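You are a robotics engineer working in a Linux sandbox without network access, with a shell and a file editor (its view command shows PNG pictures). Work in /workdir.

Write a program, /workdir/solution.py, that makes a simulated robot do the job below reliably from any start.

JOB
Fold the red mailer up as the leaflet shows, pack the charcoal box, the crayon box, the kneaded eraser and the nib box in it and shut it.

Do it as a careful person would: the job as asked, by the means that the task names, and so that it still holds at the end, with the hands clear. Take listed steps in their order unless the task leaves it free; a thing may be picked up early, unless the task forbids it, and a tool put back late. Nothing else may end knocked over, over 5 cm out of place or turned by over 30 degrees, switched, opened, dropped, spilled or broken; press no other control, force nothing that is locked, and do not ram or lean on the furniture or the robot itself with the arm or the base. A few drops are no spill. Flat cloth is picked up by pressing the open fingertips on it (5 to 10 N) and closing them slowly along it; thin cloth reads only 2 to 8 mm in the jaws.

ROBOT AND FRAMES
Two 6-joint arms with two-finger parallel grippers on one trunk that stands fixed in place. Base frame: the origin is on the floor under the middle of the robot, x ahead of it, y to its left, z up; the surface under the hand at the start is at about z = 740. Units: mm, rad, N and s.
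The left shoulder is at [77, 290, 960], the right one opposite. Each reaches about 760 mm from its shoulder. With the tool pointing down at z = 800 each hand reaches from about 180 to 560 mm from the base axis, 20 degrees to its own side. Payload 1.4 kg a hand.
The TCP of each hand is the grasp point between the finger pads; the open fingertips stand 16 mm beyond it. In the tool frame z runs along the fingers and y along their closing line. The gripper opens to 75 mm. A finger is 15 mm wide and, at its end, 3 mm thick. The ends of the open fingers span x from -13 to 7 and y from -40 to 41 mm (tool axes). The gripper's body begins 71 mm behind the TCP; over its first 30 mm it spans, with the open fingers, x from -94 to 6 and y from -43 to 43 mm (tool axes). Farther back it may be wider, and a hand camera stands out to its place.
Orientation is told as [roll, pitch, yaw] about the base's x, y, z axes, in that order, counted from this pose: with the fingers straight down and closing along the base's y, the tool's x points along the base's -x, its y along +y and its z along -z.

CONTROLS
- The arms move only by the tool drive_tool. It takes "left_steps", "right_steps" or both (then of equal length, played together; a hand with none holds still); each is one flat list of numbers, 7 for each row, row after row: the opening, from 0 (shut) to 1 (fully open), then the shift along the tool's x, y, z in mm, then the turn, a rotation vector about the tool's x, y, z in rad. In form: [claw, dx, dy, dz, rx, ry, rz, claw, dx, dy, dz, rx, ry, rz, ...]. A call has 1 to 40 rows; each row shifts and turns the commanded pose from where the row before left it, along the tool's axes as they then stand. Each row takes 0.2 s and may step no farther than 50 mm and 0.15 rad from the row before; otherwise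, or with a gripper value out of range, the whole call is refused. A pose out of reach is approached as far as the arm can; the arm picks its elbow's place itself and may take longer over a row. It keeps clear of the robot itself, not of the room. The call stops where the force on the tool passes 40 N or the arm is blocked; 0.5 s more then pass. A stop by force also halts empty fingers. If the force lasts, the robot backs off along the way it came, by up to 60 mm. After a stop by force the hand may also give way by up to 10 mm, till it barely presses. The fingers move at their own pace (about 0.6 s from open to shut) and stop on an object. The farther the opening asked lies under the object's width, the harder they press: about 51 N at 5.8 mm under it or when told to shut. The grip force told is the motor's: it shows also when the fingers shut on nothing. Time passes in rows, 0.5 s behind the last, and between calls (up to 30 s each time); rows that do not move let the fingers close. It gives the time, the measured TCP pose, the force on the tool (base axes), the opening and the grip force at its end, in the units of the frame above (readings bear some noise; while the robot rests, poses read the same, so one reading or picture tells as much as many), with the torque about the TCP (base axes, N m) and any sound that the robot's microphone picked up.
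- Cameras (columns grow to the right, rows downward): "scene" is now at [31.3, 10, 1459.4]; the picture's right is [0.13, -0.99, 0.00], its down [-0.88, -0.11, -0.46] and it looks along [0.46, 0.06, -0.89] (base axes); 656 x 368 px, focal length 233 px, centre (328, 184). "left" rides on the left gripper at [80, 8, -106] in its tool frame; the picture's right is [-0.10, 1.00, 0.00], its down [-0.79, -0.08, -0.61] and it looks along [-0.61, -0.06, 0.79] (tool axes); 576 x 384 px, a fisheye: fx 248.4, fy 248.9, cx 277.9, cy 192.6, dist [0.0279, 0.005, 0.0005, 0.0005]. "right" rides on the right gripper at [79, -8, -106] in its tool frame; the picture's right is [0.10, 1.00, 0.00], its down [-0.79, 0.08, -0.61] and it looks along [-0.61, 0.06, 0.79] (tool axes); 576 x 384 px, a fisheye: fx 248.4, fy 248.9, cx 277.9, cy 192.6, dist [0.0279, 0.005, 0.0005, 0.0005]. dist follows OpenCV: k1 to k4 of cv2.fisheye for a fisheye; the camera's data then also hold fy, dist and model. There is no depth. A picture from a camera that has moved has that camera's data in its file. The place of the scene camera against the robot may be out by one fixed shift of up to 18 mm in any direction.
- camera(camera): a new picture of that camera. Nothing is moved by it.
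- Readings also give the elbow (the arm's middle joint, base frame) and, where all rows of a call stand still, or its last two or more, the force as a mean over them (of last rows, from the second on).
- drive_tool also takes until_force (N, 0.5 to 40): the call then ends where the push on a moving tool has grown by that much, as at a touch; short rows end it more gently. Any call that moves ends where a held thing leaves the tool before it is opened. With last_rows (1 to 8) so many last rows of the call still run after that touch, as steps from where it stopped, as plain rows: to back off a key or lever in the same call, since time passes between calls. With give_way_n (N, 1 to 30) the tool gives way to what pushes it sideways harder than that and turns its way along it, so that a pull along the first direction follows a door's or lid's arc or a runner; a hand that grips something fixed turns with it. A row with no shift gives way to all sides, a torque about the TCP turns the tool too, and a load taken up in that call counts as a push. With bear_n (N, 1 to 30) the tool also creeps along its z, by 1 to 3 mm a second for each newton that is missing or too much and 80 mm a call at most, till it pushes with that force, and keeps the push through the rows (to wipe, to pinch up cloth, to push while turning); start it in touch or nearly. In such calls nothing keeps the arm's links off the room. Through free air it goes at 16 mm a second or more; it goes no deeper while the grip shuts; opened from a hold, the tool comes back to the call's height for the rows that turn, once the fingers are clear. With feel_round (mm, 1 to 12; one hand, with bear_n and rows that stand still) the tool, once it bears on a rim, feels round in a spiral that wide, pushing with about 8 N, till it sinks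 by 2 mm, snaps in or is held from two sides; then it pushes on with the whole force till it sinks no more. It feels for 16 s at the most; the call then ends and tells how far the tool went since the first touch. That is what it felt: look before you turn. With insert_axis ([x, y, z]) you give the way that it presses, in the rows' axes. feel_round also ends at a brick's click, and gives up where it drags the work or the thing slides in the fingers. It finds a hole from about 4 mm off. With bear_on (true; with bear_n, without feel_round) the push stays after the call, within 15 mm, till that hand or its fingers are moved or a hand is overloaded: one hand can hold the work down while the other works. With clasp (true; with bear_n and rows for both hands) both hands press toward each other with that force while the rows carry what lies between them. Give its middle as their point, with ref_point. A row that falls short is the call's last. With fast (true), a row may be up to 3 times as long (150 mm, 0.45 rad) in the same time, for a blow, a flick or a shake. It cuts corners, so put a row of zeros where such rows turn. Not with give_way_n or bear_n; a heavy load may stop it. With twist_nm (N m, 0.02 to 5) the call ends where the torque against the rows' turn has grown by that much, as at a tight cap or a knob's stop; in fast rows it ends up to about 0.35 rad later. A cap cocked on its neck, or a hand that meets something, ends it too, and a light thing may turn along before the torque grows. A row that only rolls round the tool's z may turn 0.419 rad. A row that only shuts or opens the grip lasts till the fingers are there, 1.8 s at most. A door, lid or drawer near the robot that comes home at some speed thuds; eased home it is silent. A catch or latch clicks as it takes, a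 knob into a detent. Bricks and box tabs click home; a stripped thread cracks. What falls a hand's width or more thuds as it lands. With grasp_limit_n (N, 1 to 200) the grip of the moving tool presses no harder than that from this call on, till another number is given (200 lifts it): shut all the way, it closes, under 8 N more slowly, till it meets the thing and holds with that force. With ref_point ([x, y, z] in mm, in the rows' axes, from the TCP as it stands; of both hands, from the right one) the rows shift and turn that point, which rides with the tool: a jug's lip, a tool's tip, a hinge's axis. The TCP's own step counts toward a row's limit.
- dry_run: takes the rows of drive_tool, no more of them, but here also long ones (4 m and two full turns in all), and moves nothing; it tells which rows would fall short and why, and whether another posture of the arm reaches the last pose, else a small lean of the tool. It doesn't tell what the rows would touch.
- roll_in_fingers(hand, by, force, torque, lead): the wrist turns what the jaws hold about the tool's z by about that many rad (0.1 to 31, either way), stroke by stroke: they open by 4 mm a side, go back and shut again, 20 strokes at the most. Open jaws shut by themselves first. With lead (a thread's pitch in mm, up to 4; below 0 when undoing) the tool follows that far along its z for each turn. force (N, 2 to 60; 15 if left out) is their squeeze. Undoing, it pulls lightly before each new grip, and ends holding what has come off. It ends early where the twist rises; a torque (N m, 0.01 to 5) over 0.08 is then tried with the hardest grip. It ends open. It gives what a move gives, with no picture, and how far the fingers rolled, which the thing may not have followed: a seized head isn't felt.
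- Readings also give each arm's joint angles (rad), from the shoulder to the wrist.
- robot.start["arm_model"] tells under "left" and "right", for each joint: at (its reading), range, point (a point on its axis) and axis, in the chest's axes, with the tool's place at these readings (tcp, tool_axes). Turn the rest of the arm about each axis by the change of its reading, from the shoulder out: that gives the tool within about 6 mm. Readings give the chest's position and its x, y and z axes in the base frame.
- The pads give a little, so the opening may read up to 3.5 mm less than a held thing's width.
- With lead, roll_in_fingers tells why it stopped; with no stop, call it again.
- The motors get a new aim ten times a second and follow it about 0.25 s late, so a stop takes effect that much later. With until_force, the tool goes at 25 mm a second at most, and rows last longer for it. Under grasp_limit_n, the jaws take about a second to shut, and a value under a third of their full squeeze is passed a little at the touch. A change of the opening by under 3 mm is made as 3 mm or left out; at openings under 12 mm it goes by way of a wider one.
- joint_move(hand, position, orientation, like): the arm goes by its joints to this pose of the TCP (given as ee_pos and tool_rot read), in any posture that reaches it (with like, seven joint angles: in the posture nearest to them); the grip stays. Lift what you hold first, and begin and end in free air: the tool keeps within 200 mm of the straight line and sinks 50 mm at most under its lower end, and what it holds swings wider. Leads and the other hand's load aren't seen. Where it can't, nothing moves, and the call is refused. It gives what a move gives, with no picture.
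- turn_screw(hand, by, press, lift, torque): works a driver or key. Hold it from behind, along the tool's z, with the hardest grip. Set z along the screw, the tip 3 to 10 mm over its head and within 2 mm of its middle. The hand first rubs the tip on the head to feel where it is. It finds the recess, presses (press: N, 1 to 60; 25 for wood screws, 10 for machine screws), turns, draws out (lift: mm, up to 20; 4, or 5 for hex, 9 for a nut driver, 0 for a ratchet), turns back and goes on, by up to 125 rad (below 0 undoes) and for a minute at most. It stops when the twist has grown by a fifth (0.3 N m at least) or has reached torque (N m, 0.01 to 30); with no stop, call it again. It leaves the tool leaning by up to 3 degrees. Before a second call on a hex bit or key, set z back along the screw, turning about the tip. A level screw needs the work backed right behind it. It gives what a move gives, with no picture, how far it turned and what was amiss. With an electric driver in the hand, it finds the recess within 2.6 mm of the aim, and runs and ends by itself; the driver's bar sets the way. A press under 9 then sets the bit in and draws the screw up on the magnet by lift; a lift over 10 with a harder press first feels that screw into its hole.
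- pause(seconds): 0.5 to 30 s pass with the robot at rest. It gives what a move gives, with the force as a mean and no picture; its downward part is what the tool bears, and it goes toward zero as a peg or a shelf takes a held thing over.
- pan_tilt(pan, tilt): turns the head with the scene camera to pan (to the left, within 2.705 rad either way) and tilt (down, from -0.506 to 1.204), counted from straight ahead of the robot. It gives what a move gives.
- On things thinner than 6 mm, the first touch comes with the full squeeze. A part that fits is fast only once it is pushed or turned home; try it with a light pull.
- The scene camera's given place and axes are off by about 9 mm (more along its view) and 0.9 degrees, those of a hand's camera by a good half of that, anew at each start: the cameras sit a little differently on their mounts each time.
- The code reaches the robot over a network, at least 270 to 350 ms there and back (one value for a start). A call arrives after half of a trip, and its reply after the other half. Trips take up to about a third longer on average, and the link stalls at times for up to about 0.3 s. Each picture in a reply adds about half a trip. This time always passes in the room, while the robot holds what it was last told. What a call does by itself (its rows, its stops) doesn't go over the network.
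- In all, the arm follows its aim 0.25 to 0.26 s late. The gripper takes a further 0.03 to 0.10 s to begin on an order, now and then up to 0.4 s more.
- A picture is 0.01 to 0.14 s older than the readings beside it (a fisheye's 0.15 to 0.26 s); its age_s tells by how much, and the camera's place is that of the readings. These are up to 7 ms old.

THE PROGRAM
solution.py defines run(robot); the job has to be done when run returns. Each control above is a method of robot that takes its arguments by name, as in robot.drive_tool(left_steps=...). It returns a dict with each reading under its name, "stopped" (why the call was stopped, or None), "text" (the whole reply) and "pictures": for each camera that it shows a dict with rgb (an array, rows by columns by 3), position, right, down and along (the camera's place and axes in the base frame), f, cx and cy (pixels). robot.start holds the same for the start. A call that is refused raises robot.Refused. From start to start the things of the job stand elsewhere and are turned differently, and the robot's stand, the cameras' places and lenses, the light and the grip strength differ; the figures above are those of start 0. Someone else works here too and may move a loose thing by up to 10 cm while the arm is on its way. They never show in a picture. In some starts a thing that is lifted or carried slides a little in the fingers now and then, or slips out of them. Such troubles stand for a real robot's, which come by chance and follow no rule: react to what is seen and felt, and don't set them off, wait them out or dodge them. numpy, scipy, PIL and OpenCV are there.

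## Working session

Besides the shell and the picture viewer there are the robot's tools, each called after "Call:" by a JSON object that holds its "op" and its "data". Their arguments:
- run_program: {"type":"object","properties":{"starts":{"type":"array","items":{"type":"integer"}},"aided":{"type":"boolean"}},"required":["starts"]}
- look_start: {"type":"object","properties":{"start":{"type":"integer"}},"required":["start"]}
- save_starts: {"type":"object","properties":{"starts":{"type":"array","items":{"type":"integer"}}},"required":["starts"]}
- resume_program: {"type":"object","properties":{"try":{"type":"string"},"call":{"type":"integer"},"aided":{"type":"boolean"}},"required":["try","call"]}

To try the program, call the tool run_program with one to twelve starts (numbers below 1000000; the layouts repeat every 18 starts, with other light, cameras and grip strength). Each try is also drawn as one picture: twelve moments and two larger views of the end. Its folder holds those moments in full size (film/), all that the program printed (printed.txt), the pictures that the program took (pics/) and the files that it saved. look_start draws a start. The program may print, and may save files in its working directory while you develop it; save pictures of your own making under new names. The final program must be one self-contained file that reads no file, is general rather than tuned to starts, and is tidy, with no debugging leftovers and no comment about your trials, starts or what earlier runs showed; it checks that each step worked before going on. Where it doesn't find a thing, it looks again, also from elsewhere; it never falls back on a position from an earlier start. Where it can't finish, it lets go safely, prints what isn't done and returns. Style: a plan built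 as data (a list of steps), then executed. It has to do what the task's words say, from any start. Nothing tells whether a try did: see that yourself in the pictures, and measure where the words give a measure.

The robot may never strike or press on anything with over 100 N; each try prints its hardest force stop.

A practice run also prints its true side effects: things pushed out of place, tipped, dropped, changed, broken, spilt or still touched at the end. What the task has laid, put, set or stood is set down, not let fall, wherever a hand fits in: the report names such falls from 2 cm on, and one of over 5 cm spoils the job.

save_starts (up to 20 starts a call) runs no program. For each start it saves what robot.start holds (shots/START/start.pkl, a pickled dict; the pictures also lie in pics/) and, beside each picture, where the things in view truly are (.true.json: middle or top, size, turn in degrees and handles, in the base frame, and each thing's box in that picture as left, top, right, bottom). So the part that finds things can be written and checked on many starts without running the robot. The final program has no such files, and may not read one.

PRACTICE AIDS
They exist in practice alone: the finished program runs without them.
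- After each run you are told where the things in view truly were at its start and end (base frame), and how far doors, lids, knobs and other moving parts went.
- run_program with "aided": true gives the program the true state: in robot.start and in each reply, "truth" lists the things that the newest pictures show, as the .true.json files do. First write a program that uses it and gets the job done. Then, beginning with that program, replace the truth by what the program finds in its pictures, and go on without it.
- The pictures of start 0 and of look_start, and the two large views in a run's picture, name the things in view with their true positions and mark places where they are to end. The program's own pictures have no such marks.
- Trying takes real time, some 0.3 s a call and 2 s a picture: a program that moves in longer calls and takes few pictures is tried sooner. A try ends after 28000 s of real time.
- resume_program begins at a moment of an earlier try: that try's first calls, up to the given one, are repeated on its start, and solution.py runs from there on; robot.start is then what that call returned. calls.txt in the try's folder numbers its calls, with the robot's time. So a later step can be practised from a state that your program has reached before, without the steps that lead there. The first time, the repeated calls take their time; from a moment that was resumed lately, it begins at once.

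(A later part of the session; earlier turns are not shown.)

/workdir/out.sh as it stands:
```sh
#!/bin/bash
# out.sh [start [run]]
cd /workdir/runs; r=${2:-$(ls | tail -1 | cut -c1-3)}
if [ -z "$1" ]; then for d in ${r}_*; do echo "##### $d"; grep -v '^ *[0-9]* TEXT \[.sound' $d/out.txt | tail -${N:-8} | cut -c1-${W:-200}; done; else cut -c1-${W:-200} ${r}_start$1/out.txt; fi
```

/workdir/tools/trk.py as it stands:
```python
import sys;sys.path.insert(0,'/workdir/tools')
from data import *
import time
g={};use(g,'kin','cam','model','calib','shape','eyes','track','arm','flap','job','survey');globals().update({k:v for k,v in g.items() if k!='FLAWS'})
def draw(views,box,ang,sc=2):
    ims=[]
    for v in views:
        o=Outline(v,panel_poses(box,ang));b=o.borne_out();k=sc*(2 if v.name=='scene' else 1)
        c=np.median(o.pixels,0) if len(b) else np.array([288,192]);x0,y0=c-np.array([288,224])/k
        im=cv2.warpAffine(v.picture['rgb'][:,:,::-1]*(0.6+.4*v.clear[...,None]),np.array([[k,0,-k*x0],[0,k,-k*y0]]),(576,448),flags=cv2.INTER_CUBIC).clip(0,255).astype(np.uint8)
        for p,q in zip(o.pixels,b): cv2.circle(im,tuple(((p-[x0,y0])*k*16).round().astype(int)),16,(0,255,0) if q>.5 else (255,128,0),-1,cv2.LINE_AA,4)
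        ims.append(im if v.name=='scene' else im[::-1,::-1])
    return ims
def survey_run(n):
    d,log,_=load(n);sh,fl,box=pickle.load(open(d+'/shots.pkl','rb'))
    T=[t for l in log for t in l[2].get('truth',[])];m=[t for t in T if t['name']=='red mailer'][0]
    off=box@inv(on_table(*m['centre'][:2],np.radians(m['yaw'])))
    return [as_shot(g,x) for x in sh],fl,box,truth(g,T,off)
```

Call:
{"op": "run_program", "data": {"starts": [21,22,24,26,27,28,30,31,33,34], "aided": false}}

```text
start 21: the program ran to its end; ended at 1367 s after 476 calls; force stops 1, the hardest at 40 N; side effects: none; picture: runs/094_start21/film.png
truly, at the start (base frame, mm): red mailer middle [354.0, -79.0, 741.0], turned -129.0 degrees; charcoal box middle [334.0, 308.0, 748.0], turned 150.0 degrees; red mailer inside top [358.0, -82.0, 743.0], turned -129.0 degrees; crayon box middle [348.0, -361.0, 748.0], turned 146.0 degrees; kneaded eraser middle [543.0, 112.0, 748.0], turned -139.0 degrees; nib box middle [482.0, -359.0, 748.0], turned 24.0 degrees; red mailer front wall middle [294.0, -31.0, 741.0], turned to 0.0 degrees (shut 90.0, open 0.0); red mailer left front ear middle [368.0, 60.0, 741.0], turned to -0.0 degrees (shut 90.0, open 0.0); red mailer right front ear middle [221.0, -123.0, 741.0], turned to -0.0 degrees (shut 90.0, open 0.0); red mailer left outer wall middle [432.0, 19.0, 741.0], turned to -0.0 degrees (shut 90.0, open 0.0); red mailer left wall top middle [451.0, 42.0, 741.0], turned to -0.0 degrees (shut 90.0, open 0.0); red mailer right back ear middle [341.0, -219.0, 741.0], turned to 0.0 degrees (shut 90.0, open 0.0); red mailer right wall top middle [258.0, -200.0, 741.0], turned to -0.0 degrees (shut 90.0, open 0.0); red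 mailer right inner wall middle [240.0, -223.0, 741.0], turned to -0.0 degrees (shut 90.0, open 0.0); red mailer left inner wall middle [469.0, 65.0, 741.0], turned to 0.0 degrees (shut 90.0, open 0.0); red mailer right outer wall middle [277.0, -177.0, 741.0], turned to -0.0 degrees (shut 90.0, open 0.0)
truly, at the end (base frame, mm): red mailer right wall top middle [407.0, -104.0, 794.0], turned to 94.7 degrees (shut 90.0, open 0.0); red mailer right outer wall middle [407.0, -107.0, 768.0], turned to 89.5 degrees (shut 90.0, open 0.0); red mailer left wall top middle [415.0, 87.0, 794.0], turned to 94.6 degrees (shut 90.0, open 0.0); red mailer right inner wall middle [407.0, -100.0, 768.0], turned to 84.5 degrees (shut 90.0, open 0.0); red mailer right lid wing middle [408.0, -96.0, 773.0], turned to 88.9 degrees (shut 90.0, open 0.0); red mailer left outer wall middle [415.0, 90.0, 768.0], turned to 89.5 degrees (shut 90.0, open 0.0); red mailer left inner wall middle [415.0, 83.0, 768.0], turned to 84.6 degrees (shut 90.0, open 0.0); red mailer left lid wing middle [415.0, 77.0, 773.0], turned to 93.5 degrees (shut 90.0, open 0.0); red mailer lid middle [412.0, -8.0, 792.0], turned to 91.3 degrees (shut 90.0, open 0.0); red mailer front wall middle [359.0, -6.0, 768.0], turned to 89.2 degrees (shut 90.0, open 0.0); red mailer back wall middle [462.0, -11.0, 768.0], turned to 91.2 degrees (shut 90.0, open 0.0); straight arm middle [439.0, -671.0, 747.0], turned -84.0 degrees
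truly, parts that move: red mailer front wall turns from 90 (shut) to 0 (open) degrees: 0 at the start, -1 to 94.5 on the way, 89.2 at the end; red mailer left front ear turns from 90 (shut) to 0 (open) degrees: -0 at the start, -0 to 146.9 on the way, 89.4 at the end; red mailer right front ear turns from 90 (shut) to 0 (open) degrees: -0 at the start, -0 to 146.6 on the way, 89.4 at the end; red mailer left outer wall turns from 90 (shut) to 0 (open) degrees: -0 at the start, -0 to 90.5 on the way, 89.5 at the end; red mailer left wall top turns from 90 (shut) to 0 (open) degrees: -0 at the start, -0.1 to 95.3 on the way, 94.6 at the end; red mailer right back ear turns from 90 (shut) to 0 (open) degrees: 0 at the start, -27.9 to 141 on the way, 89.4 at the end; red mailer right wall top turns from 90 (shut) to 0 (open) degrees: -0 at the start, -0 to 94.9 on the way, 94.7 at the end; red mailer right inner wall turns from 90 (shut) to 0 (open) degrees: -0 at the start, -0 to 111.5 on the way, 84.5 at the end

start 22: the program ran to its end; ended at 1230 s after 451 calls; force stops 1, the hardest at 40 N; side effects: none; picture: runs/094_start22/film.png
truly, at the start (base frame, mm): red mailer middle [486.0, -78.0, 741.0], turned 139.0 degrees; charcoal box middle [588.0, 147.0, 748.0], turned -32.0 degrees; red mailer inside top [484.0, -81.0, 743.0], turned 139.0 degrees; crayon box middle [408.0, -434.0, 748.0], turned -154.0 degrees; kneaded eraser middle [657.0, 52.0, 748.0], turned -87.0 degrees; nib box middle [548.0, -340.0, 748.0], turned 42.0 degrees; red mailer tuck flap middle [339.0, -250.0, 741.0], turned to -0.0 degrees (shut 90.0, open 0.0); red mailer left lid wing middle [466.0, -265.0, 741.0], turned to 0.0 degrees (shut 90.0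, open 0.0); red mailer lid middle [386.0, -195.0, 741.0], turned to -0.0 degrees (shut 90.0, open 0.0)
truly, at the end (base frame, mm): red mailer right wall top middle [403.0, -100.0, 794.0], turned to 94.7 degrees (shut 90.0, open 0.0); red mailer right outer wall middle [403.0, -103.0, 768.0], turned to 89.5 degrees (shut 90.0, open 0.0); red mailer left wall top middle [415.0, 90.0, 794.0], turned to 94.8 degrees (shut 90.0, open 0.0); red mailer right inner wall middle [403.0, -96.0, 768.0], turned to 84.5 degrees (shut 90.0, open 0.0); red mailer right lid wing middle [404.0, -90.0, 773.0], turned to 93.2 degrees (shut 90.0, open 0.0); red mailer left outer wall middle [415.0, 94.0, 768.0], turned to 89.5 degrees (shut 90.0, open 0.0); red mailer left inner wall middle [415.0, 87.0, 768.0], turned to 84.4 degrees (shut 90.0, open 0.0); red mailer left lid wing middle [415.0, 81.0, 773.0], turned to 93.7 degrees (shut 90.0, open 0.0); red mailer lid middle [409.0, -5.0, 792.0], turned to 91.2 degrees (shut 90.0, open 0.0); red mailer front wall middle [357.0, -1.0, 768.0], turned to 89.1 degrees (shut 90.0, open 0.0); red mailer back wall middle [460.0, -8.0, 768.0], turned to 91.3 degrees (shut 90.0, open 0.0)
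truly, parts that move: red mailer tuck flap turns from 90 (shut) to 0 (open) degrees: -0 at the start, -23.6 to 140.6 on the way, 88.4 at the end; red mailer left lid wing turns from 90 (shut) to 0 (open) degrees: 0 at the start, 0 to 162 on the way, 93.7 at the end; red mailer lid turns from 90 (shut) to 0 (open) degrees: -0 at the start, -62.3 to 91.3 on the way, 91.2 at the end; red mailer right lid wing turns from 90 (shut) to 0 (open) degrees: 0 at the start, 0 to 161.3 on the way, 93.2 at the end; red mailer left back ear turns from 90 (shut) to 0 (open) degrees: 0 at the start, -27.9 to 144.6 on the way, 89.4 at the end; red mailer back wall turns from 90 (shut) to 0 (open) degrees: -0 at the start, -0.1 to 146.6 on the way, 91.3 at the end; red mailer right back ear turns from 90 (shut) to 0 (open) degrees: 0 at the start, -27.9 to 141.2 on the way, 89.4 at the end; red mailer right inner wall turns from 90 (shut) to 0 (open) degrees: -0 at the start, -0 to 111.3 on the way, 84.5 at the end

start 24: the program ran to its end; ended at 1095 s after 411 calls; force stops 0; side effects: none; picture: runs/094_start24/film.png
truly, at the start (base frame, mm): red mailer middle [442.0, -68.0, 741.0], turned 85.0 degrees; charcoal box middle [572.0, 246.0, 748.0], turned -21.0 degrees; red mailer inside top [438.0, -68.0, 743.0], turned 85.0 degrees; crayon box middle [498.0, -438.0, 748.0], turned 165.0 degrees; kneaded eraser middle [582.0, 108.0, 748.0], turned 13.0 degrees; nib box middle [353.0, -383.0, 748.0], turned 92.0 degrees; red mailer left back ear middle [355.0, -178.0, 741.0], turned to 0.0 degrees (shut 90.0, open 0.0); red mailer left lid wing middle [278.0, -159.0, 741.0], turned to 0.0 degrees (shut 90.0, open 0.0); red mailer left inner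 wall middle [425.0, -251.0, 741.0], turned to 0.0 degrees (shut 90.0, open 0.0); red mailer left wall top middle [428.0, -222.0, 741.0], turned to -0.0 degrees (shut 90.0, open 0.0); red mailer left outer wall middle [430.0, -193.0, 741.0], turned to -0.0 degrees (shut 90.0, open 0.0); red mailer back wall middle [364.0, -61.0, 741.0], turned to -0.0 degrees (shut 90.0, open 0.0); red mailer lid middle [288.0, -54.0, 741.0], turned to -0.0 degrees (shut 90.0, open 0.0); red mailer left front ear middle [507.0, -192.0, 741.0], turned to -0.0 degrees (shut 90.0, open 0.0); red mailer tuck flap middle [216.0, -47.0, 741.0], turned to -0.0 degrees (shut 90.0, open 0.0); red mailer front wall middle [519.0, -75.0, 741.0], turned to 0.0 degrees (shut 90.0, open 0.0)
truly, at the end (base frame, mm): red mailer right wall top middle [400.0, -108.0, 794.0], turned to 93.9 degrees (shut 90.0, open 0.0); red mailer left wall top middle [409.0, 83.0, 794.0], turned to 94.3 degrees (shut 90.0, open 0.0); red mailer right outer wall middle [400.0, -111.0, 768.0], turned to 89.5 degrees (shut 90.0, open 0.0); red mailer right inner wall middle [400.0, -104.0, 768.0], turned to 85.3 degrees (shut 90.0, open 0.0); red mailer right lid wing middle [401.0, -100.0, 773.0], turned to 88.8 degrees (shut 90.0, open 0.0); red mailer left outer wall middle [409.0, 86.0, 768.0], turned to 89.5 degrees (shut 90.0, open 0.0); red mailer left inner wall middle [409.0, 79.0, 768.0], turned to 84.9 degrees (shut 90.0, open 0.0); red mailer left lid wing middle [409.0, 73.0, 773.0], turned to 94.0 degrees (shut 90.0, open 0.0); red mailer lid middle [405.0, -13.0, 792.0], turned to 91.3 degrees (shut 90.0, open 0.0); red mailer front wall middle [353.0, -10.0, 768.0], turned to 89.2 degrees (shut 90.0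, open 0.0); red mailer tuck flap middle [356.0, -10.0, 767.0], turned to 88.2 degrees (shut 90.0, open 0.0); red mailer back wall middle [455.0, -15.0, 768.0], turned to 91.3 degrees (shut 90.0, open 0.0)
truly, parts that move: red mailer left back ear turns from 90 (shut) to 0 (open) degrees: 0 at the start, -28.7 to 139.5 on the way, 89.4 at the end; red mailer left lid wing turns from 90 (shut) to 0 (open) degrees: 0 at the start, 0 to 162.6 on the way, 94 at the end; red mailer left inner wall turns from 90 (shut) to 0 (open) degrees: 0 at the start, -0.1 to 111.6 on the way, 84.9 at the end; red mailer left wall top turns from 90 (shut) to 0 (open) degrees: -0 at the start, -0.1 to 95 on the way, 94.3 at the end; red mailer left outer wall turns from 90 (shut) to 0 (open) degrees: -0 at the start, -0.2 to 90.5 on the way, 89.5 at the end; red mailer back wall turns from 90 (shut) to 0 (open) degrees: -0 at the start, -0 to 147 on the way, 91.3 at the end; red mailer lid turns from 90 (shut) to 0 (open) degrees: -0 at the start, -63.4 to 91.4 on the way, 91.3 at the end; red mailer left front ear turns from 90 (shut) to 0 (open) degrees: -0 at the start, -0 to 149.6 on the way, 89.4 at the end

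start 26: the program ran to its end; ended at 1156 s after 435 calls; force stops 0; side effects: none; picture: runs/094_start26/film.png
truly, at the start (base frame, mm): red mailer middle [409.0, 67.0, 741.0], turned 111.0 degrees; charcoal box middle [368.0, 353.0, 748.0], turned 37.0 degrees; red mailer inside top [405.0, 65.0, 743.0], turned 111.0 degrees; crayon box middle [407.0, -269.0, 748.0], turned 60.0 degrees; kneaded eraser middle [481.0, 293.0, 748.0], turned 76.0 degrees; nib box middle [485.0, -312.0, 748.0], turned -100.0 degrees; red mailer right outer wall middle [364.0, 183.0, 741.0], turned to -0.0 degrees (shut 90.0, open 0.0); red mailer right wall top middle [353.0, 211.0, 741.0], turned to 0.0 degrees (shut 90.0, open 0.0); red mailer right back ear middle [295.0, 149.0, 741.0], turned to 0.0 degrees (shut 90.0, open 0.0); red mailer right inner wall middle [343.0, 238.0, 741.0], turned to 0.0 degrees (shut 90.0, open 0.0); red mailer right front ear middle [438.0, 204.0, 741.0], turned to -0.0 degrees (shut 90.0, open 0.0); red mailer left lid wing middle [302.0, -88.0, 741.0], turned to 0.0 degrees (shut 90.0, open 0.0); red mailer back wall middle [336.0, 39.0, 741.0], turned to -0.0 degrees (shut 90.0, open 0.0); red mailer lid middle [264.0, 11.0, 741.0], turned to -0.0 degrees (shut 90.0, open 0.0); red mailer front wall middle [481.0, 95.0, 741.0], turned to 0.0 degrees (shut 90.0, open 0.0); red mailer right lid wing middle [226.0, 110.0, 741.0], turned to 0.0 degrees (shut 90.0, open 0.0)
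truly, at the end (base frame, mm): red mailer right wall top middle [411.0, -93.0, 794.0], turned to 94.7 degrees (shut 90.0, open 0.0); red mailer left wall top middle [419.0, 98.0, 794.0], turned to 94.9 degrees (shut 90.0, open 0.0); red mailer right outer wall middle [411.0, -96.0, 768.0], turned to 89.5 degrees (shut 90.0, open 0.0); red mailer right inner wall middle [411.0, -89.0, 768.0], turned to 84.5 degrees (shut 90.0, open 0.0); red mailer left outer wall middle [419.0, 101.0, 768.0], turned to 89.5 degrees (shut 90.0, open 0.0); red mailer right lid wing middle [412.0, -85.0, 773.0], turned to 89.3 degrees (shut 90.0, open 0.0); red mailer left inner wall middle [419.0, 94.0, 768.0], turned to 84.3 degrees (shut 90.0, open 0.0); red mailer left lid wing middle [419.0, 88.0, 773.0], turned to 94.0 degrees (shut 90.0, open 0.0); red mailer lid middle [415.0, 2.0, 792.0], turned to 91.2 degrees (shut 90.0, open 0.0); red mailer front wall middle [363.0, 5.0, 768.0], turned to 89.1 degrees (shut 90.0, open 0.0); red mailer tuck flap middle [366.0, 5.0, 767.0], turned to 88.4 degrees (shut 90.0, open 0.0); red mailer back wall middle [466.0, 0.0, 768.0], turned to 91.3 degrees (shut 90.0, open 0.0); straight arm middle [489.0, -671.0, 747.0], turned -84.0 degrees
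truly, parts that move: red mailer right outer wall turns from 90 (shut) to 0 (open) degrees: -0 at the start, -0 to 90.5 on the way, 89.5 at the end; red mailer right wall top turns from 90 (shut) to 0 (open) degrees: 0 at the start, 0 to 94.8 on the way, 94.7 at the end; red mailer right back ear turns from 90 (shut) to 0 (open) degrees: 0 at the start, -27.9 to 140.1 on the way, 89.4 at the end; red mailer right inner wall turns from 90 (shut) to 0 (open) degrees: 0 at the start, 0 to 111.6 on the way, 84.5 at the end; red mailer right front ear turns from 90 (shut) to 0 (open) degrees: -0 at the start, -0 to 149.6 on the way, 89.4 at the end; red mailer left lid wing turns from 90 (shut) to 0 (open) degrees: 0 at the start, 0 to 162.5 on the way, 94 at the end; red mailer back wall turns from 90 (shut) to 0 (open) degrees: -0 at the start, -0 to 146.6 on the way, 91.3 at the end; red mailer lid turns from 90 (shut) to 0 (open) degrees: -0 at the start, -62.2 to 91.3 on the way, 91.2 at the end

start 27: the program ran to its end; ended at 1215 s after 438 calls; force stops 0; side effects: none; picture: runs/094_start27/film.png
truly, at the start (base frame, mm): red mailer middle [460.0, 33.0, 741.0], turned -61.0 degrees; charcoal box middle [580.0, 281.0, 748.0], turned 8.0 degrees; red mailer inside top [463.0, 35.0, 743.0], turned -61.0 degrees; crayon box middle [564.0, -234.0, 748.0], turned 174.0 degrees; kneaded eraser middle [702.0, 268.0, 748.0], turned -73.0 degrees; nib box middle [554.0, -408.0, 748.0], turned -144.0 degrees; red mailer left front ear middle [336.0, 98.0, 741.0], turned to -0.0 degrees (shut 90.0, open 0.0); red mailer left inner wall middle [371.0, 194.0, 741.0], turned to -0.0 degrees (shut 90.0, open 0.0); red mailer left wall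 top middle [385.0, 168.0, 741.0], turned to -0.0 degrees (shut 90.0, open 0.0); red mailer left outer wall middle [399.0, 142.0, 741.0], turned to -0.0 degrees (shut 90.0, open 0.0); red mailer right front ear middle [450.0, -107.0, 741.0], turned to -0.0 degrees (shut 90.0, open 0.0); red mailer front wall middle [392.0, -5.0, 741.0], turned to 0.0 degrees (shut 90.0, open 0.0); red mailer left back ear middle [470.0, 173.0, 741.0], turned to 0.0 degrees (shut 90.0, open 0.0); red mailer right outer wall middle [520.0, -77.0, 741.0], turned to -0.0 degrees (shut 90.0, open 0.0); red mailer right wall top middle [535.0, -103.0, 741.0], turned to -0.0 degrees (shut 90.0, open 0.0); red mailer right inner wall middle [549.0, -128.0, 741.0], turned to 0.0 degrees (shut 90.0, open 0.0)
truly, at the end (base frame, mm): red mailer right wall top middle [417.0, -97.0, 794.0], turned to 93.3 degrees (shut 90.0, open 0.0); red mailer right outer wall middle [417.0, -100.0, 768.0], turned to 89.5 degrees (shut 90.0, open 0.0); red mailer left wall top middle [427.0, 93.0, 794.0], turned to 94.9 degrees (shut 90.0, open 0.0); red mailer right inner wall middle [417.0, -93.0, 768.0], turned to 85.9 degrees (shut 90.0, open 0.0); red mailer right lid wing middle [418.0, -89.0, 773.0], turned to 91.0 degrees (shut 90.0, open 0.0); red mailer left outer wall middle [427.0, 96.0, 768.0], turned to 89.5 degrees (shut 90.0, open 0.0); red mailer left inner wall middle [427.0, 89.0, 768.0], turned to 84.3 degrees (shut 90.0, open 0.0); red mailer left lid wing middle [427.0, 84.0, 774.0], turned to 93.8 degrees (shut 90.0, open 0.0); red mailer lid middle [422.0, -2.0, 793.0], turned to 91.0 degrees (shut 90.0, open 0.0); red mailer front wall middle [370.0, 1.0, 768.0], turned to 89.2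 degrees (shut 90.0, open 0.0); red mailer tuck flap middle [373.0, 1.0, 768.0], turned to 88.5 degrees (shut 90.0, open 0.0); red mailer back wall middle [473.0, -5.0, 768.0], turned to 91.2 degrees (shut 90.0, open 0.0); bent leg middle [459.0, -683.0, 751.0], turned -95.0 degrees; straight arm middle [589.0, -621.0, 747.0], turned -84.0 degrees
truly, parts that move: red mailer left front ear turns from 90 (shut) to 0 (open) degrees: -0 at the start, -0 to 144.6 on the way, 89.4 at the end; red mailer left inner wall turns from 90 (shut) to 0 (open) degrees: -0 at the start, -0 to 111.1 on the way, 84.3 at the end; red mailer left wall top turns from 90 (shut) to 0 (open) degrees: -0 at the start, -0 to 95 on the way, 94.9 at the end; red mailer left outer wall turns from 90 (shut) to 0 (open) degrees: -0 at the start, -0 to 90.5 on the way, 89.5 at the end; red mailer right front ear turns from 90 (shut) to 0 (open) degrees: -0 at the start, -0 to 147.5 on the way, 89.4 at the end; red mailer front wall turns from 90 (shut) to 0 (open) degrees: 0 at the start, -0.5 to 95.2 on the way, 89.2 at the end; red mailer left back ear turns from 90 (shut) to 0 (open) degrees: 0 at the start, -24.3 to 142.5 on the way, 89.4 at the end; red mailer right outer wall turns from 90 (shut) to 0 (open) degrees: -0 at the start, -0 to 90.5 on the way, 89.5 at the end

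start 28: the program ran to its end; ended at 1383 s after 483 calls; force stops 1, the hardest at 40 N; side effects: none; picture: runs/094_start28/film.png
truly, at the start (base frame, mm): red mailer middle [431.0, 23.0, 741.0], turned -73.0 degrees; charcoal box middle [423.0, 330.0, 748.0], turned -115.0 degrees; red mailer inside top [435.0, 24.0, 743.0], turned -73.0 degrees; crayon box middle [578.0, -330.0, 748.0], turned 61.0 degrees; kneaded eraser middle [739.0, 170.0, 748.0], turned -16.0 degrees; nib box middle [496.0, -296.0, 748.0], turned 31.0 degrees; red mailer left front ear middle [323.0, 112.0, 741.0], turned to -0.0 degrees (shut 90.0, open 0.0); red mailer left outer wall middle [394.0, 142.0, 741.0], turned to -0.0 degrees (shut 90.0, open 0.0); red mailer left wall top middle [385.0, 170.0, 741.0], turned to -0.0 degrees (shut 90.0, open 0.0); red mailer left inner wall middle [377.0, 198.0, 741.0], turned to 0.0 degrees (shut 90.0, open 0.0); red mailer front wall middle [357.0, -1.0, 741.0], turned to 0.0 degrees (shut 90.0, open 0.0); red mailer left back ear middle [470.0, 157.0, 741.0], turned to 0.0 degrees (shut 90.0, open 0.0); red mailer back wall middle [506.0, 46.0, 741.0], turned to -0.0 degrees (shut 90.0, open 0.0); red mailer left lid wing middle [548.0, 170.0, 741.0], turned to 0.0 degrees (shut 90.0, open 0.0); red mailer right front ear middle [393.0, -112.0, 741.0], turned to -0.0 degrees (shut 90.0, open 0.0); red mailer right outer wall middle [468.0, -97.0, 741.0], turned to -0.0 degrees (shut 90.0, open 0.0)
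truly, at the end (base frame, mm): red mailer right wall top middle [404.0, -101.0, 795.0], turned to 88.9 degrees (shut 90.0, open 0.0); red mailer left wall top middle [415.0, 89.0, 794.0], turned to 94.8 degrees (shut 90.0, open 0.0); red mailer right outer wall middle [404.0, -104.0, 768.0], turned to 89.5 degrees (shut 90.0, open 0.0); red mailer right inner wall middle [404.0, -97.0, 769.0], turned to 90.3 degrees (shut 90.0, open 0.0); red mailer right lid wing middle [405.0, -93.0, 773.0], turned to 88.9 degrees (shut 90.0, open 0.0); red mailer left outer wall middle [415.0, 93.0, 768.0], turned to 89.5 degrees (shut 90.0, open 0.0); red mailer left inner wall middle [415.0, 86.0, 768.0], turned to 84.4 degrees (shut 90.0, open 0.0); red mailer left lid wing middle [415.0, 80.0, 773.0], turned to 94.0 degrees (shut 90.0, open 0.0); red mailer lid middle [410.0, -6.0, 792.0], turned to 91.1 degrees (shut 90.0, open 0.0); red mailer front wall middle [358.0, -3.0, 768.0], turned to 89.1 degrees (shut 90.0, open 0.0); red mailer tuck flap middle [361.0, -3.0, 767.0], turned to 88.4 degrees (shut 90.0, open 0.0); red mailer back wall middle [460.0, -8.0, 768.0], turned to 91.3 degrees (shut 90.0, open 0.0)
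truly, parts that move: red mailer left front ear turns from 90 (shut) to 0 (open) degrees: -0 at the start, -0 to 149.7 on the way, 89.4 at the end; red mailer left outer wall turns from 90 (shut) to 0 (open) degrees: -0 at the start, -0 to 90.5 on the way, 89.5 at the end; red mailer left wall top turns from 90 (shut) to 0 (open) degrees: -0 at the start, -0.1 to 96.8 on the way, 94.8 at the end; red mailer left inner wall turns from 90 (shut) to 0 (open) degrees: 0 at the start, -0.1 to 111.6 on the way, 84.4 at the end; red mailer front wall turns from 90 (shut) to 0 (open) degrees: 0 at the start, -0.4 to 95 on the way, 89.1 at the end; red mailer left back ear turns from 90 (shut) to 0 (open) degrees: 0 at the start, -43.3 to 143.2 on the way, 89.4 at the end; red mailer back wall turns from 90 (shut) to 0 (open) degrees: -0 at the start, -0.3 to 150.5 on the way, 91.3 at the end; red mailer left lid wing turns from 90 (shut) to 0 (open) degrees: 0 at the start, 0 to 162.3 on the way, 94 at the end

start 30: the program ran to its end; ended at 1205 s after 454 calls; force stops 0; side effects: none; picture: runs/094_start30/film.png
truly, at the start (base frame, mm): red mailer middle [432.0, -74.0, 741.0], turned -63.0 degrees; charcoal box middle [323.0, 251.0, 748.0], turned -128.0 degrees; red mailer inside top [436.0, -72.0, 743.0], turned -63.0 degrees; crayon box middle [408.0, -296.0, 748.0], turned 111.0 degrees; kneaded eraser middle [439.0, 132.0, 748.0], turned 175.0 degrees; nib box middle [327.0, -313.0, 748.0], turned 117.0 degrees; red mailer left inner wall middle [348.0, 89.0, 741.0], turned to 0.0 degrees (shut 90.0, open 0.0); red mailer left wall top middle [361.0, 64.0, 741.0], turned to -0.0 degrees (shut 90.0, open 0.0); red mailer left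 outer wall middle [375.0, 37.0, 741.0], turned to -0.0 degrees (shut 90.0, open 0.0); red mailer right front ear middle [418.0, -213.0, 741.0], turned to -0.0 degrees (shut 90.0, open 0.0); red mailer front wall middle [363.0, -110.0, 741.0], turned to 0.0 degrees (shut 90.0, open 0.0); red mailer left front ear middle [310.0, -5.0, 741.0], turned to -0.0 degrees (shut 90.0, open 0.0); red mailer left back ear middle [446.0, 65.0, 741.0], turned to 0.0 degrees (shut 90.0, open 0.0); red mailer right outer wall middle [490.0, -185.0, 741.0], turned to -0.0 degrees (shut 90.0, open 0.0); red mailer right wall top middle [503.0, -211.0, 741.0], turned to -0.0 degrees (shut 90.0, open 0.0); red mailer right inner wall middle [517.0, -237.0, 741.0], turned to 0.0 degrees (shut 90.0, open 0.0)
truly, at the end (base frame, mm): red mailer right wall top middle [410.0, -102.0, 794.0], turned to 94.4 degrees (shut 90.0, open 0.0); red mailer left wall top middle [420.0, 89.0, 794.0], turned to 95.0 degrees (shut 90.0, open 0.0); red mailer right outer wall middle [410.0, -105.0, 768.0], turned to 89.5 degrees (shut 90.0, open 0.0); red mailer left outer wall middle [420.0, 92.0, 768.0], turned to 89.5 degrees (shut 90.0, open 0.0); red mailer right inner wall middle [411.0, -98.0, 768.0], turned to 84.8 degrees (shut 90.0, open 0.0); red mailer right lid wing middle [411.0, -94.0, 773.0], turned to 88.8 degrees (shut 90.0, open 0.0); red mailer left inner wall middle [420.0, 85.0, 768.0], turned to 84.3 degrees (shut 90.0, open 0.0); red mailer left lid wing middle [420.0, 79.0, 773.0], turned to 94.2 degrees (shut 90.0, open 0.0); red mailer lid middle [416.0, -7.0, 792.0], turned to 91.3 degrees (shut 90.0, open 0.0); red mailer front wall middle [363.0, -4.0, 768.0], turned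 to 89.2 degrees (shut 90.0, open 0.0); red mailer back wall middle [466.0, -9.0, 768.0], turned to 91.2 degrees (shut 90.0, open 0.0); straight arm middle [489.0, -671.0, 747.0], turned -84.0 degrees
truly, parts that move: red mailer left inner wall turns from 90 (shut) to 0 (open) degrees: 0 at the start, 0 to 111.1 on the way, 84.3 at the end; red mailer left wall top turns from 90 (shut) to 0 (open) degrees: -0 at the start, -0 to 95 on the way, 95 at the end; red mailer left outer wall turns from 90 (shut) to 0 (open) degrees: -0 at the start, -0 to 90.5 on the way, 89.5 at the end; red mailer right front ear turns from 90 (shut) to 0 (open) degrees: -0 at the start, -0 to 148.6 on the way, 89.4 at the end; red mailer front wall turns from 90 (shut) to 0 (open) degrees: 0 at the start, -1.5 to 94.9 on the way, 89.2 at the end; red mailer left front ear turns from 90 (shut) to 0 (open) degrees: -0 at the start, -0 to 147.5 on the way, 89.4 at the end; red mailer left back ear turns from 90 (shut) to 0 (open) degrees: 0 at the start, -27.9 to 138.5 on the way, 89.4 at the end; red mailer right outer wall turns from 90 (shut) to 0 (open) degrees: -0 at the start, -0 to 90.5 on the way, 89.5 at the end

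start 31: the program ran to its end; ended at 1430 s after 521 calls; force stops 1, the hardest at 40 N; side effects: none; picture: runs/094_start31/film.png
truly, at the start (base frame, mm): red mailer middle [410.0, -9.0, 741.0], turned -172.0 degrees; charcoal box middle [511.0, 219.0, 748.0], turned -67.0 degrees; red mailer inside top [411.0, -13.0, 743.0], turned -172.0 degrees; crayon box middle [605.0, -222.0, 748.0], turned 176.0 degrees; kneaded eraser middle [362.0, 239.0, 748.0], turned -34.0 degrees; nib box middle [453.0, -325.0, 748.0], turned -81.0 degrees; red mailer right front ear middle [283.0, 50.0, 741.0], turned to -0.0 degrees (shut 90.0, open 0.0); red mailer front wall middle [399.0, 68.0, 741.0], turned to 0.0 degrees (shut 90.0, open 0.0); red mailer right outer wall middle [286.0, -27.0, 741.0], turned to -0.0 degrees (shut 90.0, open 0.0); red mailer right wall top middle [257.0, -31.0, 741.0], turned to -0.0 degrees (shut 90.0, open 0.0); red mailer right inner wall middle [228.0, -35.0, 741.0], turned to -0.0 degrees (shut 90.0, open 0.0); red mailer left front ear middle [515.0, 83.0, 741.0], turned to -0.0 degrees (shut 90.0, open 0.0); red mailer right back ear middle [305.0, -102.0, 741.0], turned to 0.0 degrees (shut 90.0, open 0.0); red mailer back wall middle [421.0, -87.0, 741.0], turned to -0.0 degrees (shut 90.0, open 0.0); red mailer left outer wall middle [534.0, 8.0, 741.0], turned to -0.0 degrees (shut 90.0, open 0.0); red mailer left wall top middle [563.0, 12.0, 741.0], turned to -0.0 degrees (shut 90.0, open 0.0)
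truly, at the end (base frame, mm): red mailer right wall top middle [392.0, -100.0, 794.0], turned to 94.7 degrees (shut 90.0, open 0.0); red mailer right outer wall middle [392.0, -103.0, 768.0], turned to 89.5 degrees (shut 90.0, open 0.0); red mailer left wall top middle [405.0, 90.0, 794.0], turned to 94.3 degrees (shut 90.0, open 0.0); red mailer right inner wall middle [392.0, -96.0, 768.0], turned to 84.5 degrees (shut 90.0, open 0.0); red mailer right lid wing middle [393.0, -91.0, 773.0], turned to 90.9 degrees (shut 90.0, open 0.0); red mailer left outer wall middle [405.0, 94.0, 768.0], turned to 89.5 degrees (shut 90.0, open 0.0); red mailer left inner wall middle [405.0, 87.0, 768.0], turned to 84.9 degrees (shut 90.0, open 0.0); red mailer left lid wing middle [405.0, 81.0, 773.0], turned to 93.4 degrees (shut 90.0, open 0.0); red mailer lid middle [399.0, -5.0, 792.0], turned to 91.3 degrees (shut 90.0, open 0.0); red mailer front wall middle [347.0, -1.0, 768.0], turned to 89.3 degrees (shut 90.0, open 0.0); red mailer tuck flap middle [350.0, -1.0, 767.0], turned to 88.2 degrees (shut 90.0, open 0.0); red mailer back wall middle [449.0, -8.0, 768.0], turned to 91.2 degrees (shut 90.0, open 0.0); straight arm middle [489.0, -621.0, 747.0], turned -84.0 degrees; bent leg middle [359.0, -683.0, 751.0], turned -95.0 degrees
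truly, parts that move: red mailer right front ear turns from 90 (shut) to 0 (open) degrees: -0 at the start, -0 to 149.4 on the way, 89.4 at the end; red mailer front wall turns from 90 (shut) to 0 (open) degrees: 0 at the start, 0 to 94.7 on the way, 89.3 at the end; red mailer right outer wall turns from 90 (shut) to 0 (open) degrees: -0 at the start, -0 to 90.5 on the way, 89.5 at the end; red mailer right wall top turns from 90 (shut) to 0 (open) degrees: -0 at the start, -0 to 94.8 on the way, 94.7 at the end; red mailer right inner wall turns from 90 (shut) to 0 (open) degrees: -0 at the start, -0 to 111.6 on the way, 84.5 at the end; red mailer left front ear turns from 90 (shut) to 0 (open) degrees: -0 at the start, -0 to 147.4 on the way, 89.4 at the end; red mailer right back ear turns from 90 (shut) to 0 (open) degrees: 0 at the start, -33.2 to 139.7 on the way, 89.4 at the end; red mailer back wall turns from 90 (shut) to 0 (open) degrees: -0 at the start, -2 to 148 on the way, 91.2 at the end

start 33: the program ran to its end; ended at 731 s after 250 calls; force stops 0; side effects: none; picture: runs/094_start33/film.png
truly, at the start (base frame, mm): red mailer middle [316.0, -28.0, 741.0], turned -79.0 degrees; charcoal box middle [475.0, 261.0, 748.0], turned -109.0 degrees; red mailer inside top [320.0, -28.0, 743.0], turned -79.0 degrees; crayon box middle [289.0, -315.0, 748.0], turned 172.0 degrees; kneaded eraser middle [485.0, 354.0, 748.0], turned -39.0 degrees; nib box middle [508.0, -176.0, 748.0], turned -161.0 degrees; red mailer right outer wall middle [340.0, -151.0, 741.0], turned to -0.0 degrees (shut 90.0, open 0.0); red mailer right front ear middle [263.0, -158.0, 741.0], turned to -0.0 degrees (shut 90.0, open 0.0); red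 mailer right wall top middle [345.0, -180.0, 741.0], turned to -0.0 degrees (shut 90.0, open 0.0); red mailer left inner wall middle [281.0, 152.0, 741.0], turned to 0.0 degrees (shut 90.0, open 0.0); red mailer left back ear middle [369.0, 101.0, 741.0], turned to 0.0 degrees (shut 90.0, open 0.0); red mailer left wall top middle [286.0, 124.0, 741.0], turned to -0.0 degrees (shut 90.0, open 0.0); red mailer front wall middle [240.0, -43.0, 741.0], turned to 0.0 degrees (shut 90.0, open 0.0); red mailer right inner wall middle [351.0, -209.0, 741.0], turned to 0.0 degrees (shut 90.0, open 0.0); red mailer right back ear middle [413.0, -129.0, 741.0], turned to 0.0 degrees (shut 90.0, open 0.0); red mailer left outer wall middle [292.0, 94.0, 741.0], turned to -0.0 degrees (shut 90.0, open 0.0)
truly, at the end (base frame, mm): red mailer middle [402.0, -4.0, 741.0], turned -95.0 degrees; charcoal box middle [474.0, 256.0, 748.0], turned 178.0 degrees; red mailer inside top [406.0, -4.0, 743.0], turned -95.0 degrees; crayon box middle [365.0, -387.0, 748.0], turned -180.0 degrees; kneaded eraser middle [485.0, 354.0, 748.0], turned -39.0 degrees; nib box middle [507.0, -290.0, 748.0], turned -150.0 degrees; red mailer right inner wall middle [387.0, -187.0, 742.0], turned to -0.0 degrees (shut 90.0, open 0.0); red mailer left inner wall middle [418.0, 180.0, 742.0], turned to -0.1 degrees (shut 90.0, open 0.0); red mailer right wall top middle [389.0, -158.0, 742.0], turned to 0.0 degrees (shut 90.0, open 0.0); red mailer left front ear middle [346.0, 119.0, 762.0], turned to 0.0 degrees (shut 90.0, open 0.0); red mailer left wall top middle [415.0, 151.0, 742.0], turned to -0.1 degrees (shut 90.0, open 0.0); red mailer right lid wing middle [461.0, -115.0, 844.0], turned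 to 0.1 degrees (shut 90.0, open 0.0); red mailer left lid wing middle [474.0, 96.0, 845.0], turned to 13.6 degrees (shut 90.0, open 0.0); red mailer right outer wall middle [392.0, -128.0, 742.0], turned to 0.3 degrees (shut 90.0, open 0.0); red mailer right front ear middle [346.0, -92.0, 775.0], turned to 94.5 degrees (shut 90.0, open 0.0); red mailer left outer wall middle [413.0, 121.0, 742.0], turned to 0.2 degrees (shut 90.0, open 0.0)
truly, parts that move: red mailer right outer wall turns from 90 (shut) to 0 (open) degrees: -0 at the start, -0 to 0.5 on the way, 0.3 at the end; red mailer right front ear turns from 90 (shut) to 0 (open) degrees: -0 at the start, -0 to 158.5 on the way, 94.5 at the end; red mailer right wall top turns from 90 (shut) to 0 (open) degrees: -0 at the start, -0 to -0 on the way, 0 at the end; red mailer left inner wall turns from 90 (shut) to 0 (open) degrees: 0 at the start, -0.1 to 0 on the way, -0.1 at the end; red mailer left back ear turns from 90 (shut) to 0 (open) degrees: 0 at the start, -27.9 to 0.1 on the way, -13.4 at the end; red mailer left wall top turns from 90 (shut) to 0 (open) degrees: -0 at the start, -0.1 to -0 on the way, -0.1 at the end; red mailer front wall turns from 90 (shut) to 0 (open) degrees: 0 at the start, 0 to 94.9 on the way, 53.7 at the end; red mailer right inner wall turns from 90 (shut) to 0 (open) degrees: 0 at the start, 0 to 0 on the way, -0 at the end

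start 34: the program ran to its end; ended at 1231 s after 462 calls; force stops 0; side effects: none; picture: runs/094_start34/film.png
truly, at the start (base frame, mm): red mailer middle [329.0, -65.0, 741.0], turned -67.0 degrees; charcoal box middle [449.0, 250.0, 748.0], turned 47.0 degrees; red mailer inside top [333.0, -64.0, 743.0], turned -67.0 degrees; crayon box middle [503.0, -308.0, 748.0], turned 82.0 degrees; kneaded eraser middle [566.0, 144.0, 748.0], turned -131.0 degrees; nib box middle [347.0, -343.0, 748.0], turned 138.0 degrees; red mailer right front ear middle [305.0, -203.0, 741.0], turned to -0.0 degrees (shut 90.0, open 0.0); red mailer right wall top middle [390.0, -208.0, 741.0], turned to -0.0 degrees (shut 90.0, open 0.0); red mailer right outer wall middle [378.0, -180.0, 741.0], turned to -0.0 degrees (shut 90.0, open 0.0); red mailer right inner wall middle [402.0, -234.0, 741.0], turned to 0.0 degrees (shut 90.0, open 0.0); red mailer left outer wall middle [280.0, 50.0, 741.0], turned to -0.0 degrees (shut 90.0, open 0.0); red mailer left wall top middle [268.0, 77.0, 741.0], turned to -0.0 degrees (shut 90.0, open 0.0); red mailer left inner wall middle [257.0, 104.0, 741.0], turned to 0.0 degrees (shut 90.0, open 0.0); red mailer left front ear middle [213.0, 12.0, 741.0], turned to -0.0 degrees (shut 90.0, open 0.0); red mailer left back ear middle [354.0, 73.0, 741.0], turned to 0.0 degrees (shut 90.0, open 0.0); red mailer front wall middle [258.0, -96.0, 741.0], turned to 0.0 degrees (shut 90.0, open 0.0)
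truly, at the end (base frame, mm): red mailer right wall top middle [405.0, -106.0, 794.0], turned to 94.7 degrees (shut 90.0, open 0.0); red mailer right outer wall middle [405.0, -109.0, 768.0], turned to 89.5 degrees (shut 90.0, open 0.0); red mailer left wall top middle [424.0, 84.0, 794.0], turned to 94.9 degrees (shut 90.0, open 0.0); red mailer right inner wall middle [406.0, -102.0, 768.0], turned to 84.5 degrees (shut 90.0, open 0.0); red mailer right lid wing middle [407.0, -98.0, 773.0], turned to 90.4 degrees (shut 90.0, open 0.0); red mailer left outer wall middle [424.0, 87.0, 768.0], turned to 89.5 degrees (shut 90.0, open 0.0); red mailer left inner wall middle [424.0, 80.0, 768.0], turned to 84.3 degrees (shut 90.0, open 0.0); red mailer left lid wing middle [424.0, 74.0, 773.0], turned to 94.0 degrees (shut 90.0, open 0.0); red mailer lid middle [415.0, -11.0, 792.0], turned to 91.2 degrees (shut 90.0, open 0.0); red mailer front wall middle [363.0, -6.0, 768.0], turned to 89.3 degrees (shut 90.0, open 0.0); red mailer tuck flap middle [366.0, -6.0, 767.0], turned to 88.3 degrees (shut 90.0, open 0.0); red mailer back wall middle [465.0, -16.0, 768.0], turned to 91.2 degrees (shut 90.0, open 0.0); straight arm middle [439.0, -671.0, 747.0], turned -84.0 degrees
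truly, parts that move: red mailer right front ear turns from 90 (shut) to 0 (open) degrees: -0 at the start, -0 to 144.5 on the way, 89.4 at the end; red mailer right wall top turns from 90 (shut) to 0 (open) degrees: -0 at the start, -0 to 97 on the way, 94.7 at the end; red mailer right outer wall turns from 90 (shut) to 0 (open) degrees: -0 at the start, -0 to 90.5 on the way, 89.5 at the end; red mailer right inner wall turns from 90 (shut) to 0 (open) degrees: 0 at the start, 0 to 110.6 on the way, 84.5 at the end; red mailer left outer wall turns from 90 (shut) to 0 (open) degrees: -0 at the start, -0 to 90.5 on the way, 89.5 at the end; red mailer left wall top turns from 90 (shut) to 0 (open) degrees: -0 at the start, -0.1 to 94.9 on the way, 94.9 at the end; red mailer left inner wall turns from 90 (shut) to 0 (open) degrees: 0 at the start, 0 to 111 on the way, 84.3 at the end; red mailer left front ear turns from 90 (shut) to 0 (open) degrees: -0 at the start, -0 to 148.3 on the way, 89.4 at the end
```

```bash
cd /workdir; ./out.sh 33 094 | tail -32; for s in 21 22 24 26 27 28 30 31 34; do echo "#### $s"; ./out.sh $s 094 | grep -vE '^ *[0-9]+ (look|TEXT|[a-z0-9]+ [lr] off)|^==|^    seek|^cpu|^    near|^    [0-9]' ; done
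```

```text
== 149 lift the front wall's edge t=415
 152 closed r off [-4  1  1] F [  0   8 -20] w 66.2
 153 pry r off [-4  2 -2] F [  1   6 -21] w 50.2
 159 look q 0.82 moved [2 4 0] {'front': 18}
== 159 raise the back wall t=441
 163 taken l off [4 0 2] F [ 0 -1 -2] w 2.0
 164 drawn l off [5 3 0] F [ 0 -3  3] w 2.2
 172 look q 0.74 moved [-2 -3  1] {'back': 39, 'lid': 3, 'tuck': 8, 'wing L': 7, 'wing R': 5}
 174 under l off [ 0  3 -4] F [ 0 -2 -1] w 0.0
 175 110 l off [-1  2 -3] F [ 0 -5 -2] w 0.0
 177 164 l off [-1  6  9] F [  1 -10 -20] w 0.0
 185 look q 0.77 moved [ 1 -1 -1] {'back': 83, 'lid': 2, 'tuck': -5, 'back ear L': -5, 'back ear R': -12}
== 185 raise the front wall t=532
 187 taken r off [-1  5  6] F [-1  0 -2] w 2.6
 189 97 r off [0 3 1] F [ 0 -1 -3] w 2.6
 197 look q 0.80 moved [0 1 0] {'front': 54}
== 197 turn the front wall to the robot t=579
 207 look q 0.92 moved [0 0 0] {'wing L': 13}
== 207 turn the front wall to the robot t=604
 217 look q 0.94 moved [-1 -1  0] 
== 217 fold the right front ear in t=628
 223 look q 0.85 moved [ 0  2 -1] {'front': 76}
 225 ear r off [ 0 -6 -3] F [-1 -1  0] w 0.0
 230 look q 0.86 moved [0 0 0] {'front ear R': -3}
== 230 fold the right front ear in t=666
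 232 ear r off [-1 -7 -2] F [-1 -1  0] w 0.0
 237 look q 0.86 moved [0 0 0] {'front ear R': -3}
== 237 fold the right front ear in t=689
 239 ear r off [-2 -7 -1] F [-1  0 -1] w 0.0
 244 look q 0.86 moved [0 0 0] {'front ear R': -3}
FAILED fold the right front ear in
cpu 104
#### 21
 [ 689.5  192.   990. ]]
roll the first side wall in: a move was cut short: stopped in row 3 (right hand): the force on the tool passed its limit at 40 N (the readings are from after the stop); the commanded pose is now the m
    ['fold_side:1574', 'roll_in:1525', 'go:996', 'move:2067']
DONE
#### 22
 [ 825.5  196.   990. ]]
raise the back wall: a move was cut short: stopped in row 1 (right hand): the force on the tool passed its limit at 40 N (the readings are from after the stop); the commanded pose is now the measured 
    ['<lambda>:1927', 'raise_back:1351', 'draw_back_up:1334', 'go:996']
DONE
#### 24
 [721.5 156.  990. ]]
DONE
#### 26
 [665.5 268.  990. ]]
DONE
#### 27
 [ 793.5  272.   990. ]]
DONE
#### 28
 [ 745.5  100.   990. ]]
raise the back wall: a move was cut short: stopped in row 21 (right hand): the force on the tool passed its limit at 40 N (the readings are from after the stop); the commanded pose is now the measured
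    ['<lambda>:1927', 'raise_back:1351', 'draw_back_up:1327', 'take:1216']
DONE
#### 30
 [ 677.5  108.   990. ]]
DONE
#### 31
 [ 729.5  232.   990. ]]
roll the second side wall in: a move was cut short: stopped in row 6 (left hand): the force on the tool passed its limit at 40 N (the readings are from after the stop); the commanded pose is now the m
    ['fold_side:1574', 'roll_in:1525', 'go:996', 'move:2067']
pack the charcoal box: the charcoal box is not seen where it was
    ['pack:1914', 'bring_in:1888', 'pick:1817']
DONE
#### 34
 [ 653.5  192.   990. ]]
DONE
```

```bash
cd /workdir && ./out.sh 33 094 | head -50; cat tools/pic.py; cat tools/looks.py; ls runs/094_start33
```

```text
== 0 find the mailer and measure the arms t=0
    28 [0.3 3.6 5.2 1.7 3.4 3.7 1.5 3.8 3.  1.8 1.7 2.5 2.5 2.9 3.3 4.8 1.6 3.5 4.3 2.  2.3 2.3 3.4 3.7 2.4 2.5 1.9 0.4] [319.08836497 -23.9281604   -1.36940516] 588.0
    near 194.0 [[584.  -12.  740. ]
 [621.5 324.  990. ]]
== 58 find the things to pack t=147
== 58 make room t=147
  72 look q 0.91 moved [0 0 0] 
== 72 make room t=180
  85 look q 0.91 moved [0 0 0] 
== 85 make room t=212
  98 look q 0.91 moved [0 0 0] 
== 98 slide the mailer round t=240
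 101 closed l off [1 0 1] F [  8   0 -23] w 56.0
 102 pry l off [-7 -4 -3] F [  7   0 -21] w 41.2
 108 look q 0.90 moved [ 1 -1 -1] {'wing L': 16}
== 108 slide the mailer round t=283
 110 taken l off [0 0 1] F [ 0  0 -1] w 2.2
 111 slid l off [3 2 1] F [ 0 -1 -2] w 2.2
 118 look q 0.86 moved [-9 -1 -1] {'tuck': 1, 'wing L': 36}
== 118 slide the mailer round t=323
 121 closed l off [-3 -3  0] F [  0  -8 -21] w 63.2
 122 pry l off [-4  4 -2] F [  0  -7 -21] w 44.2
 128 look q 0.83 moved [ 0 -5  0] {'tuck': 18}
== 128 slide the mailer round t=359
 130 taken l off [ 0 -5  5] F [ 0  0 -1] w 2.2
 131 slid l off [0 0 1] F [ 0 -1 -4] w 2.0
 138 look q 0.82 moved [-4  2 -1] {'tuck': 31}
== 138 press the left wing flat t=390
 140 TEXT ['left hand out of reach, approached as far as the arm can: row 12 (row 12: t']
press the left wing flat: a move was cut short: out of reach
    ['press_flat:1299', 'go:996', 'move:2067', 'move:774']
 141 TEXT ['left hand out of reach, approached as far as the arm can: row 1 (row 1: the']
 149 look q 0.82 moved [ 2 -6 -3] {'wing L': 10}
== 149 lift the front wall's edge t=415
 152 closed r off [-4  1  1] F [  0   8 -20] w 66.2
 153 pry r off [-4  2 -2] F [  1   6 -21] w 50.2
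 159 look q 0.82 moved [2 4 0] {'front': 18}
== 159 raise the back wall t=441
 163 taken l off [4 0 2] F [ 0 -1 -2] w 2.0
 164 drawn l off [5 3 0] F [ 0 -3  3] w 2.2
 172 look q 0.74 moved [-2 -3  1] {'back': 39, 'lid': 3, 'tuck': 8, 'wing L': 7, 'wing R': 5}
 174 under l off [ 0  3 -4] F [ 0 -2 -1] w 0.0
 175 110 l off [-1  2 -3] F [ 0 -5 -2] w 0.0
 177 164 l off [-1  6  9] F [  1 -10 -20] w 0.0
 185 look q 0.77 moved [ 1 -1 -1] {'back': 83, 'lid': 2, 'tuck': -5, 'back ear L': -5, 'back ear R': -12}
== 185 raise the front wall t=532
 187 taken r off [-1  5  6] F [-1  0 -2] w 2.6
 189 97 r off [0 3 1] F [ 0 -1 -3] w 2.6
 197 look q 0.80 moved [0 1 0] {'front': 54}
== 197 turn the front wall to the robot t=579
# pic.py run/start cols scale calls...   (call numbers or a:b ranges; optional cams=..)
import sys;sys.path.insert(0,'/workdir/tools')
from common import *
sh=pickle.load(open(rd(sys.argv[1])+'/shots.pkl','rb'))[0];ims=[]
cams=[a for a in sys.argv[4:] if a[0].isalpha()]
for a in sys.argv[4:]:
    if a[0].isalpha(): continue
    if '/' in a: sh=pickle.load(open(rd(a)+'/shots.pkl','rb'))[0];continue
    lo,hi=map(int,a.split(':')) if ':' in a else (int(a),int(a))
    for n,s in sh:
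        if lo<=n<=hi and (not cams or s['name'] in cams):
            im=cv2.imdecode(s['picture']['rgb'],1)[:,:,::-1]
            im=cv2.resize(im[96:264,202:454],(576,384),interpolation=cv2.INTER_CUBIC) if s['name']=='scene' else im[::-1,::-1].copy()
            cv2.putText(im,'%d %s'%(n,s['name']),(4,20),0,0.7,(0,255,255),2);ims.append(im)
mont(ims,int(sys.argv[2]),sc=float(sys.argv[3]));print(len(ims))
import sys;sys.path.insert(0,'/workdir/tools')
from trk import *
def dec(x):
    return as_shot(g,dict(x,picture=dict(x['picture'],rgb=cv2.imdecode(x['picture']['rgb'],1)))) if x['picture']['rgb'].ndim<3 else as_shot(g,x)
def looks(run):
    r,s=run.split('/');d=glob.glob('/workdir/runs/%03d_start%s'%(int(r),s))[0];shots,L,fl,off=pickle.load(open(d+'/shots.pkl','rb'))
    S=dict(shots)
    return {n:((lambda n=n:[dec(S[k]).view(fl) for k in range(max(k for k in S if k<=n and S[k]['name']=='scene'),n+1)]),before,cr,box,ang,true) for n,nv,before,cr,box,ang,true in L if n in S}
def show(a): return {k:round(v) for k,v in a.items() if abs(v)>2}
calls.txt
film
film.png
log.pkl
out.txt
pics
printed.txt
shots.pkl
solution.py
states.pkl
```

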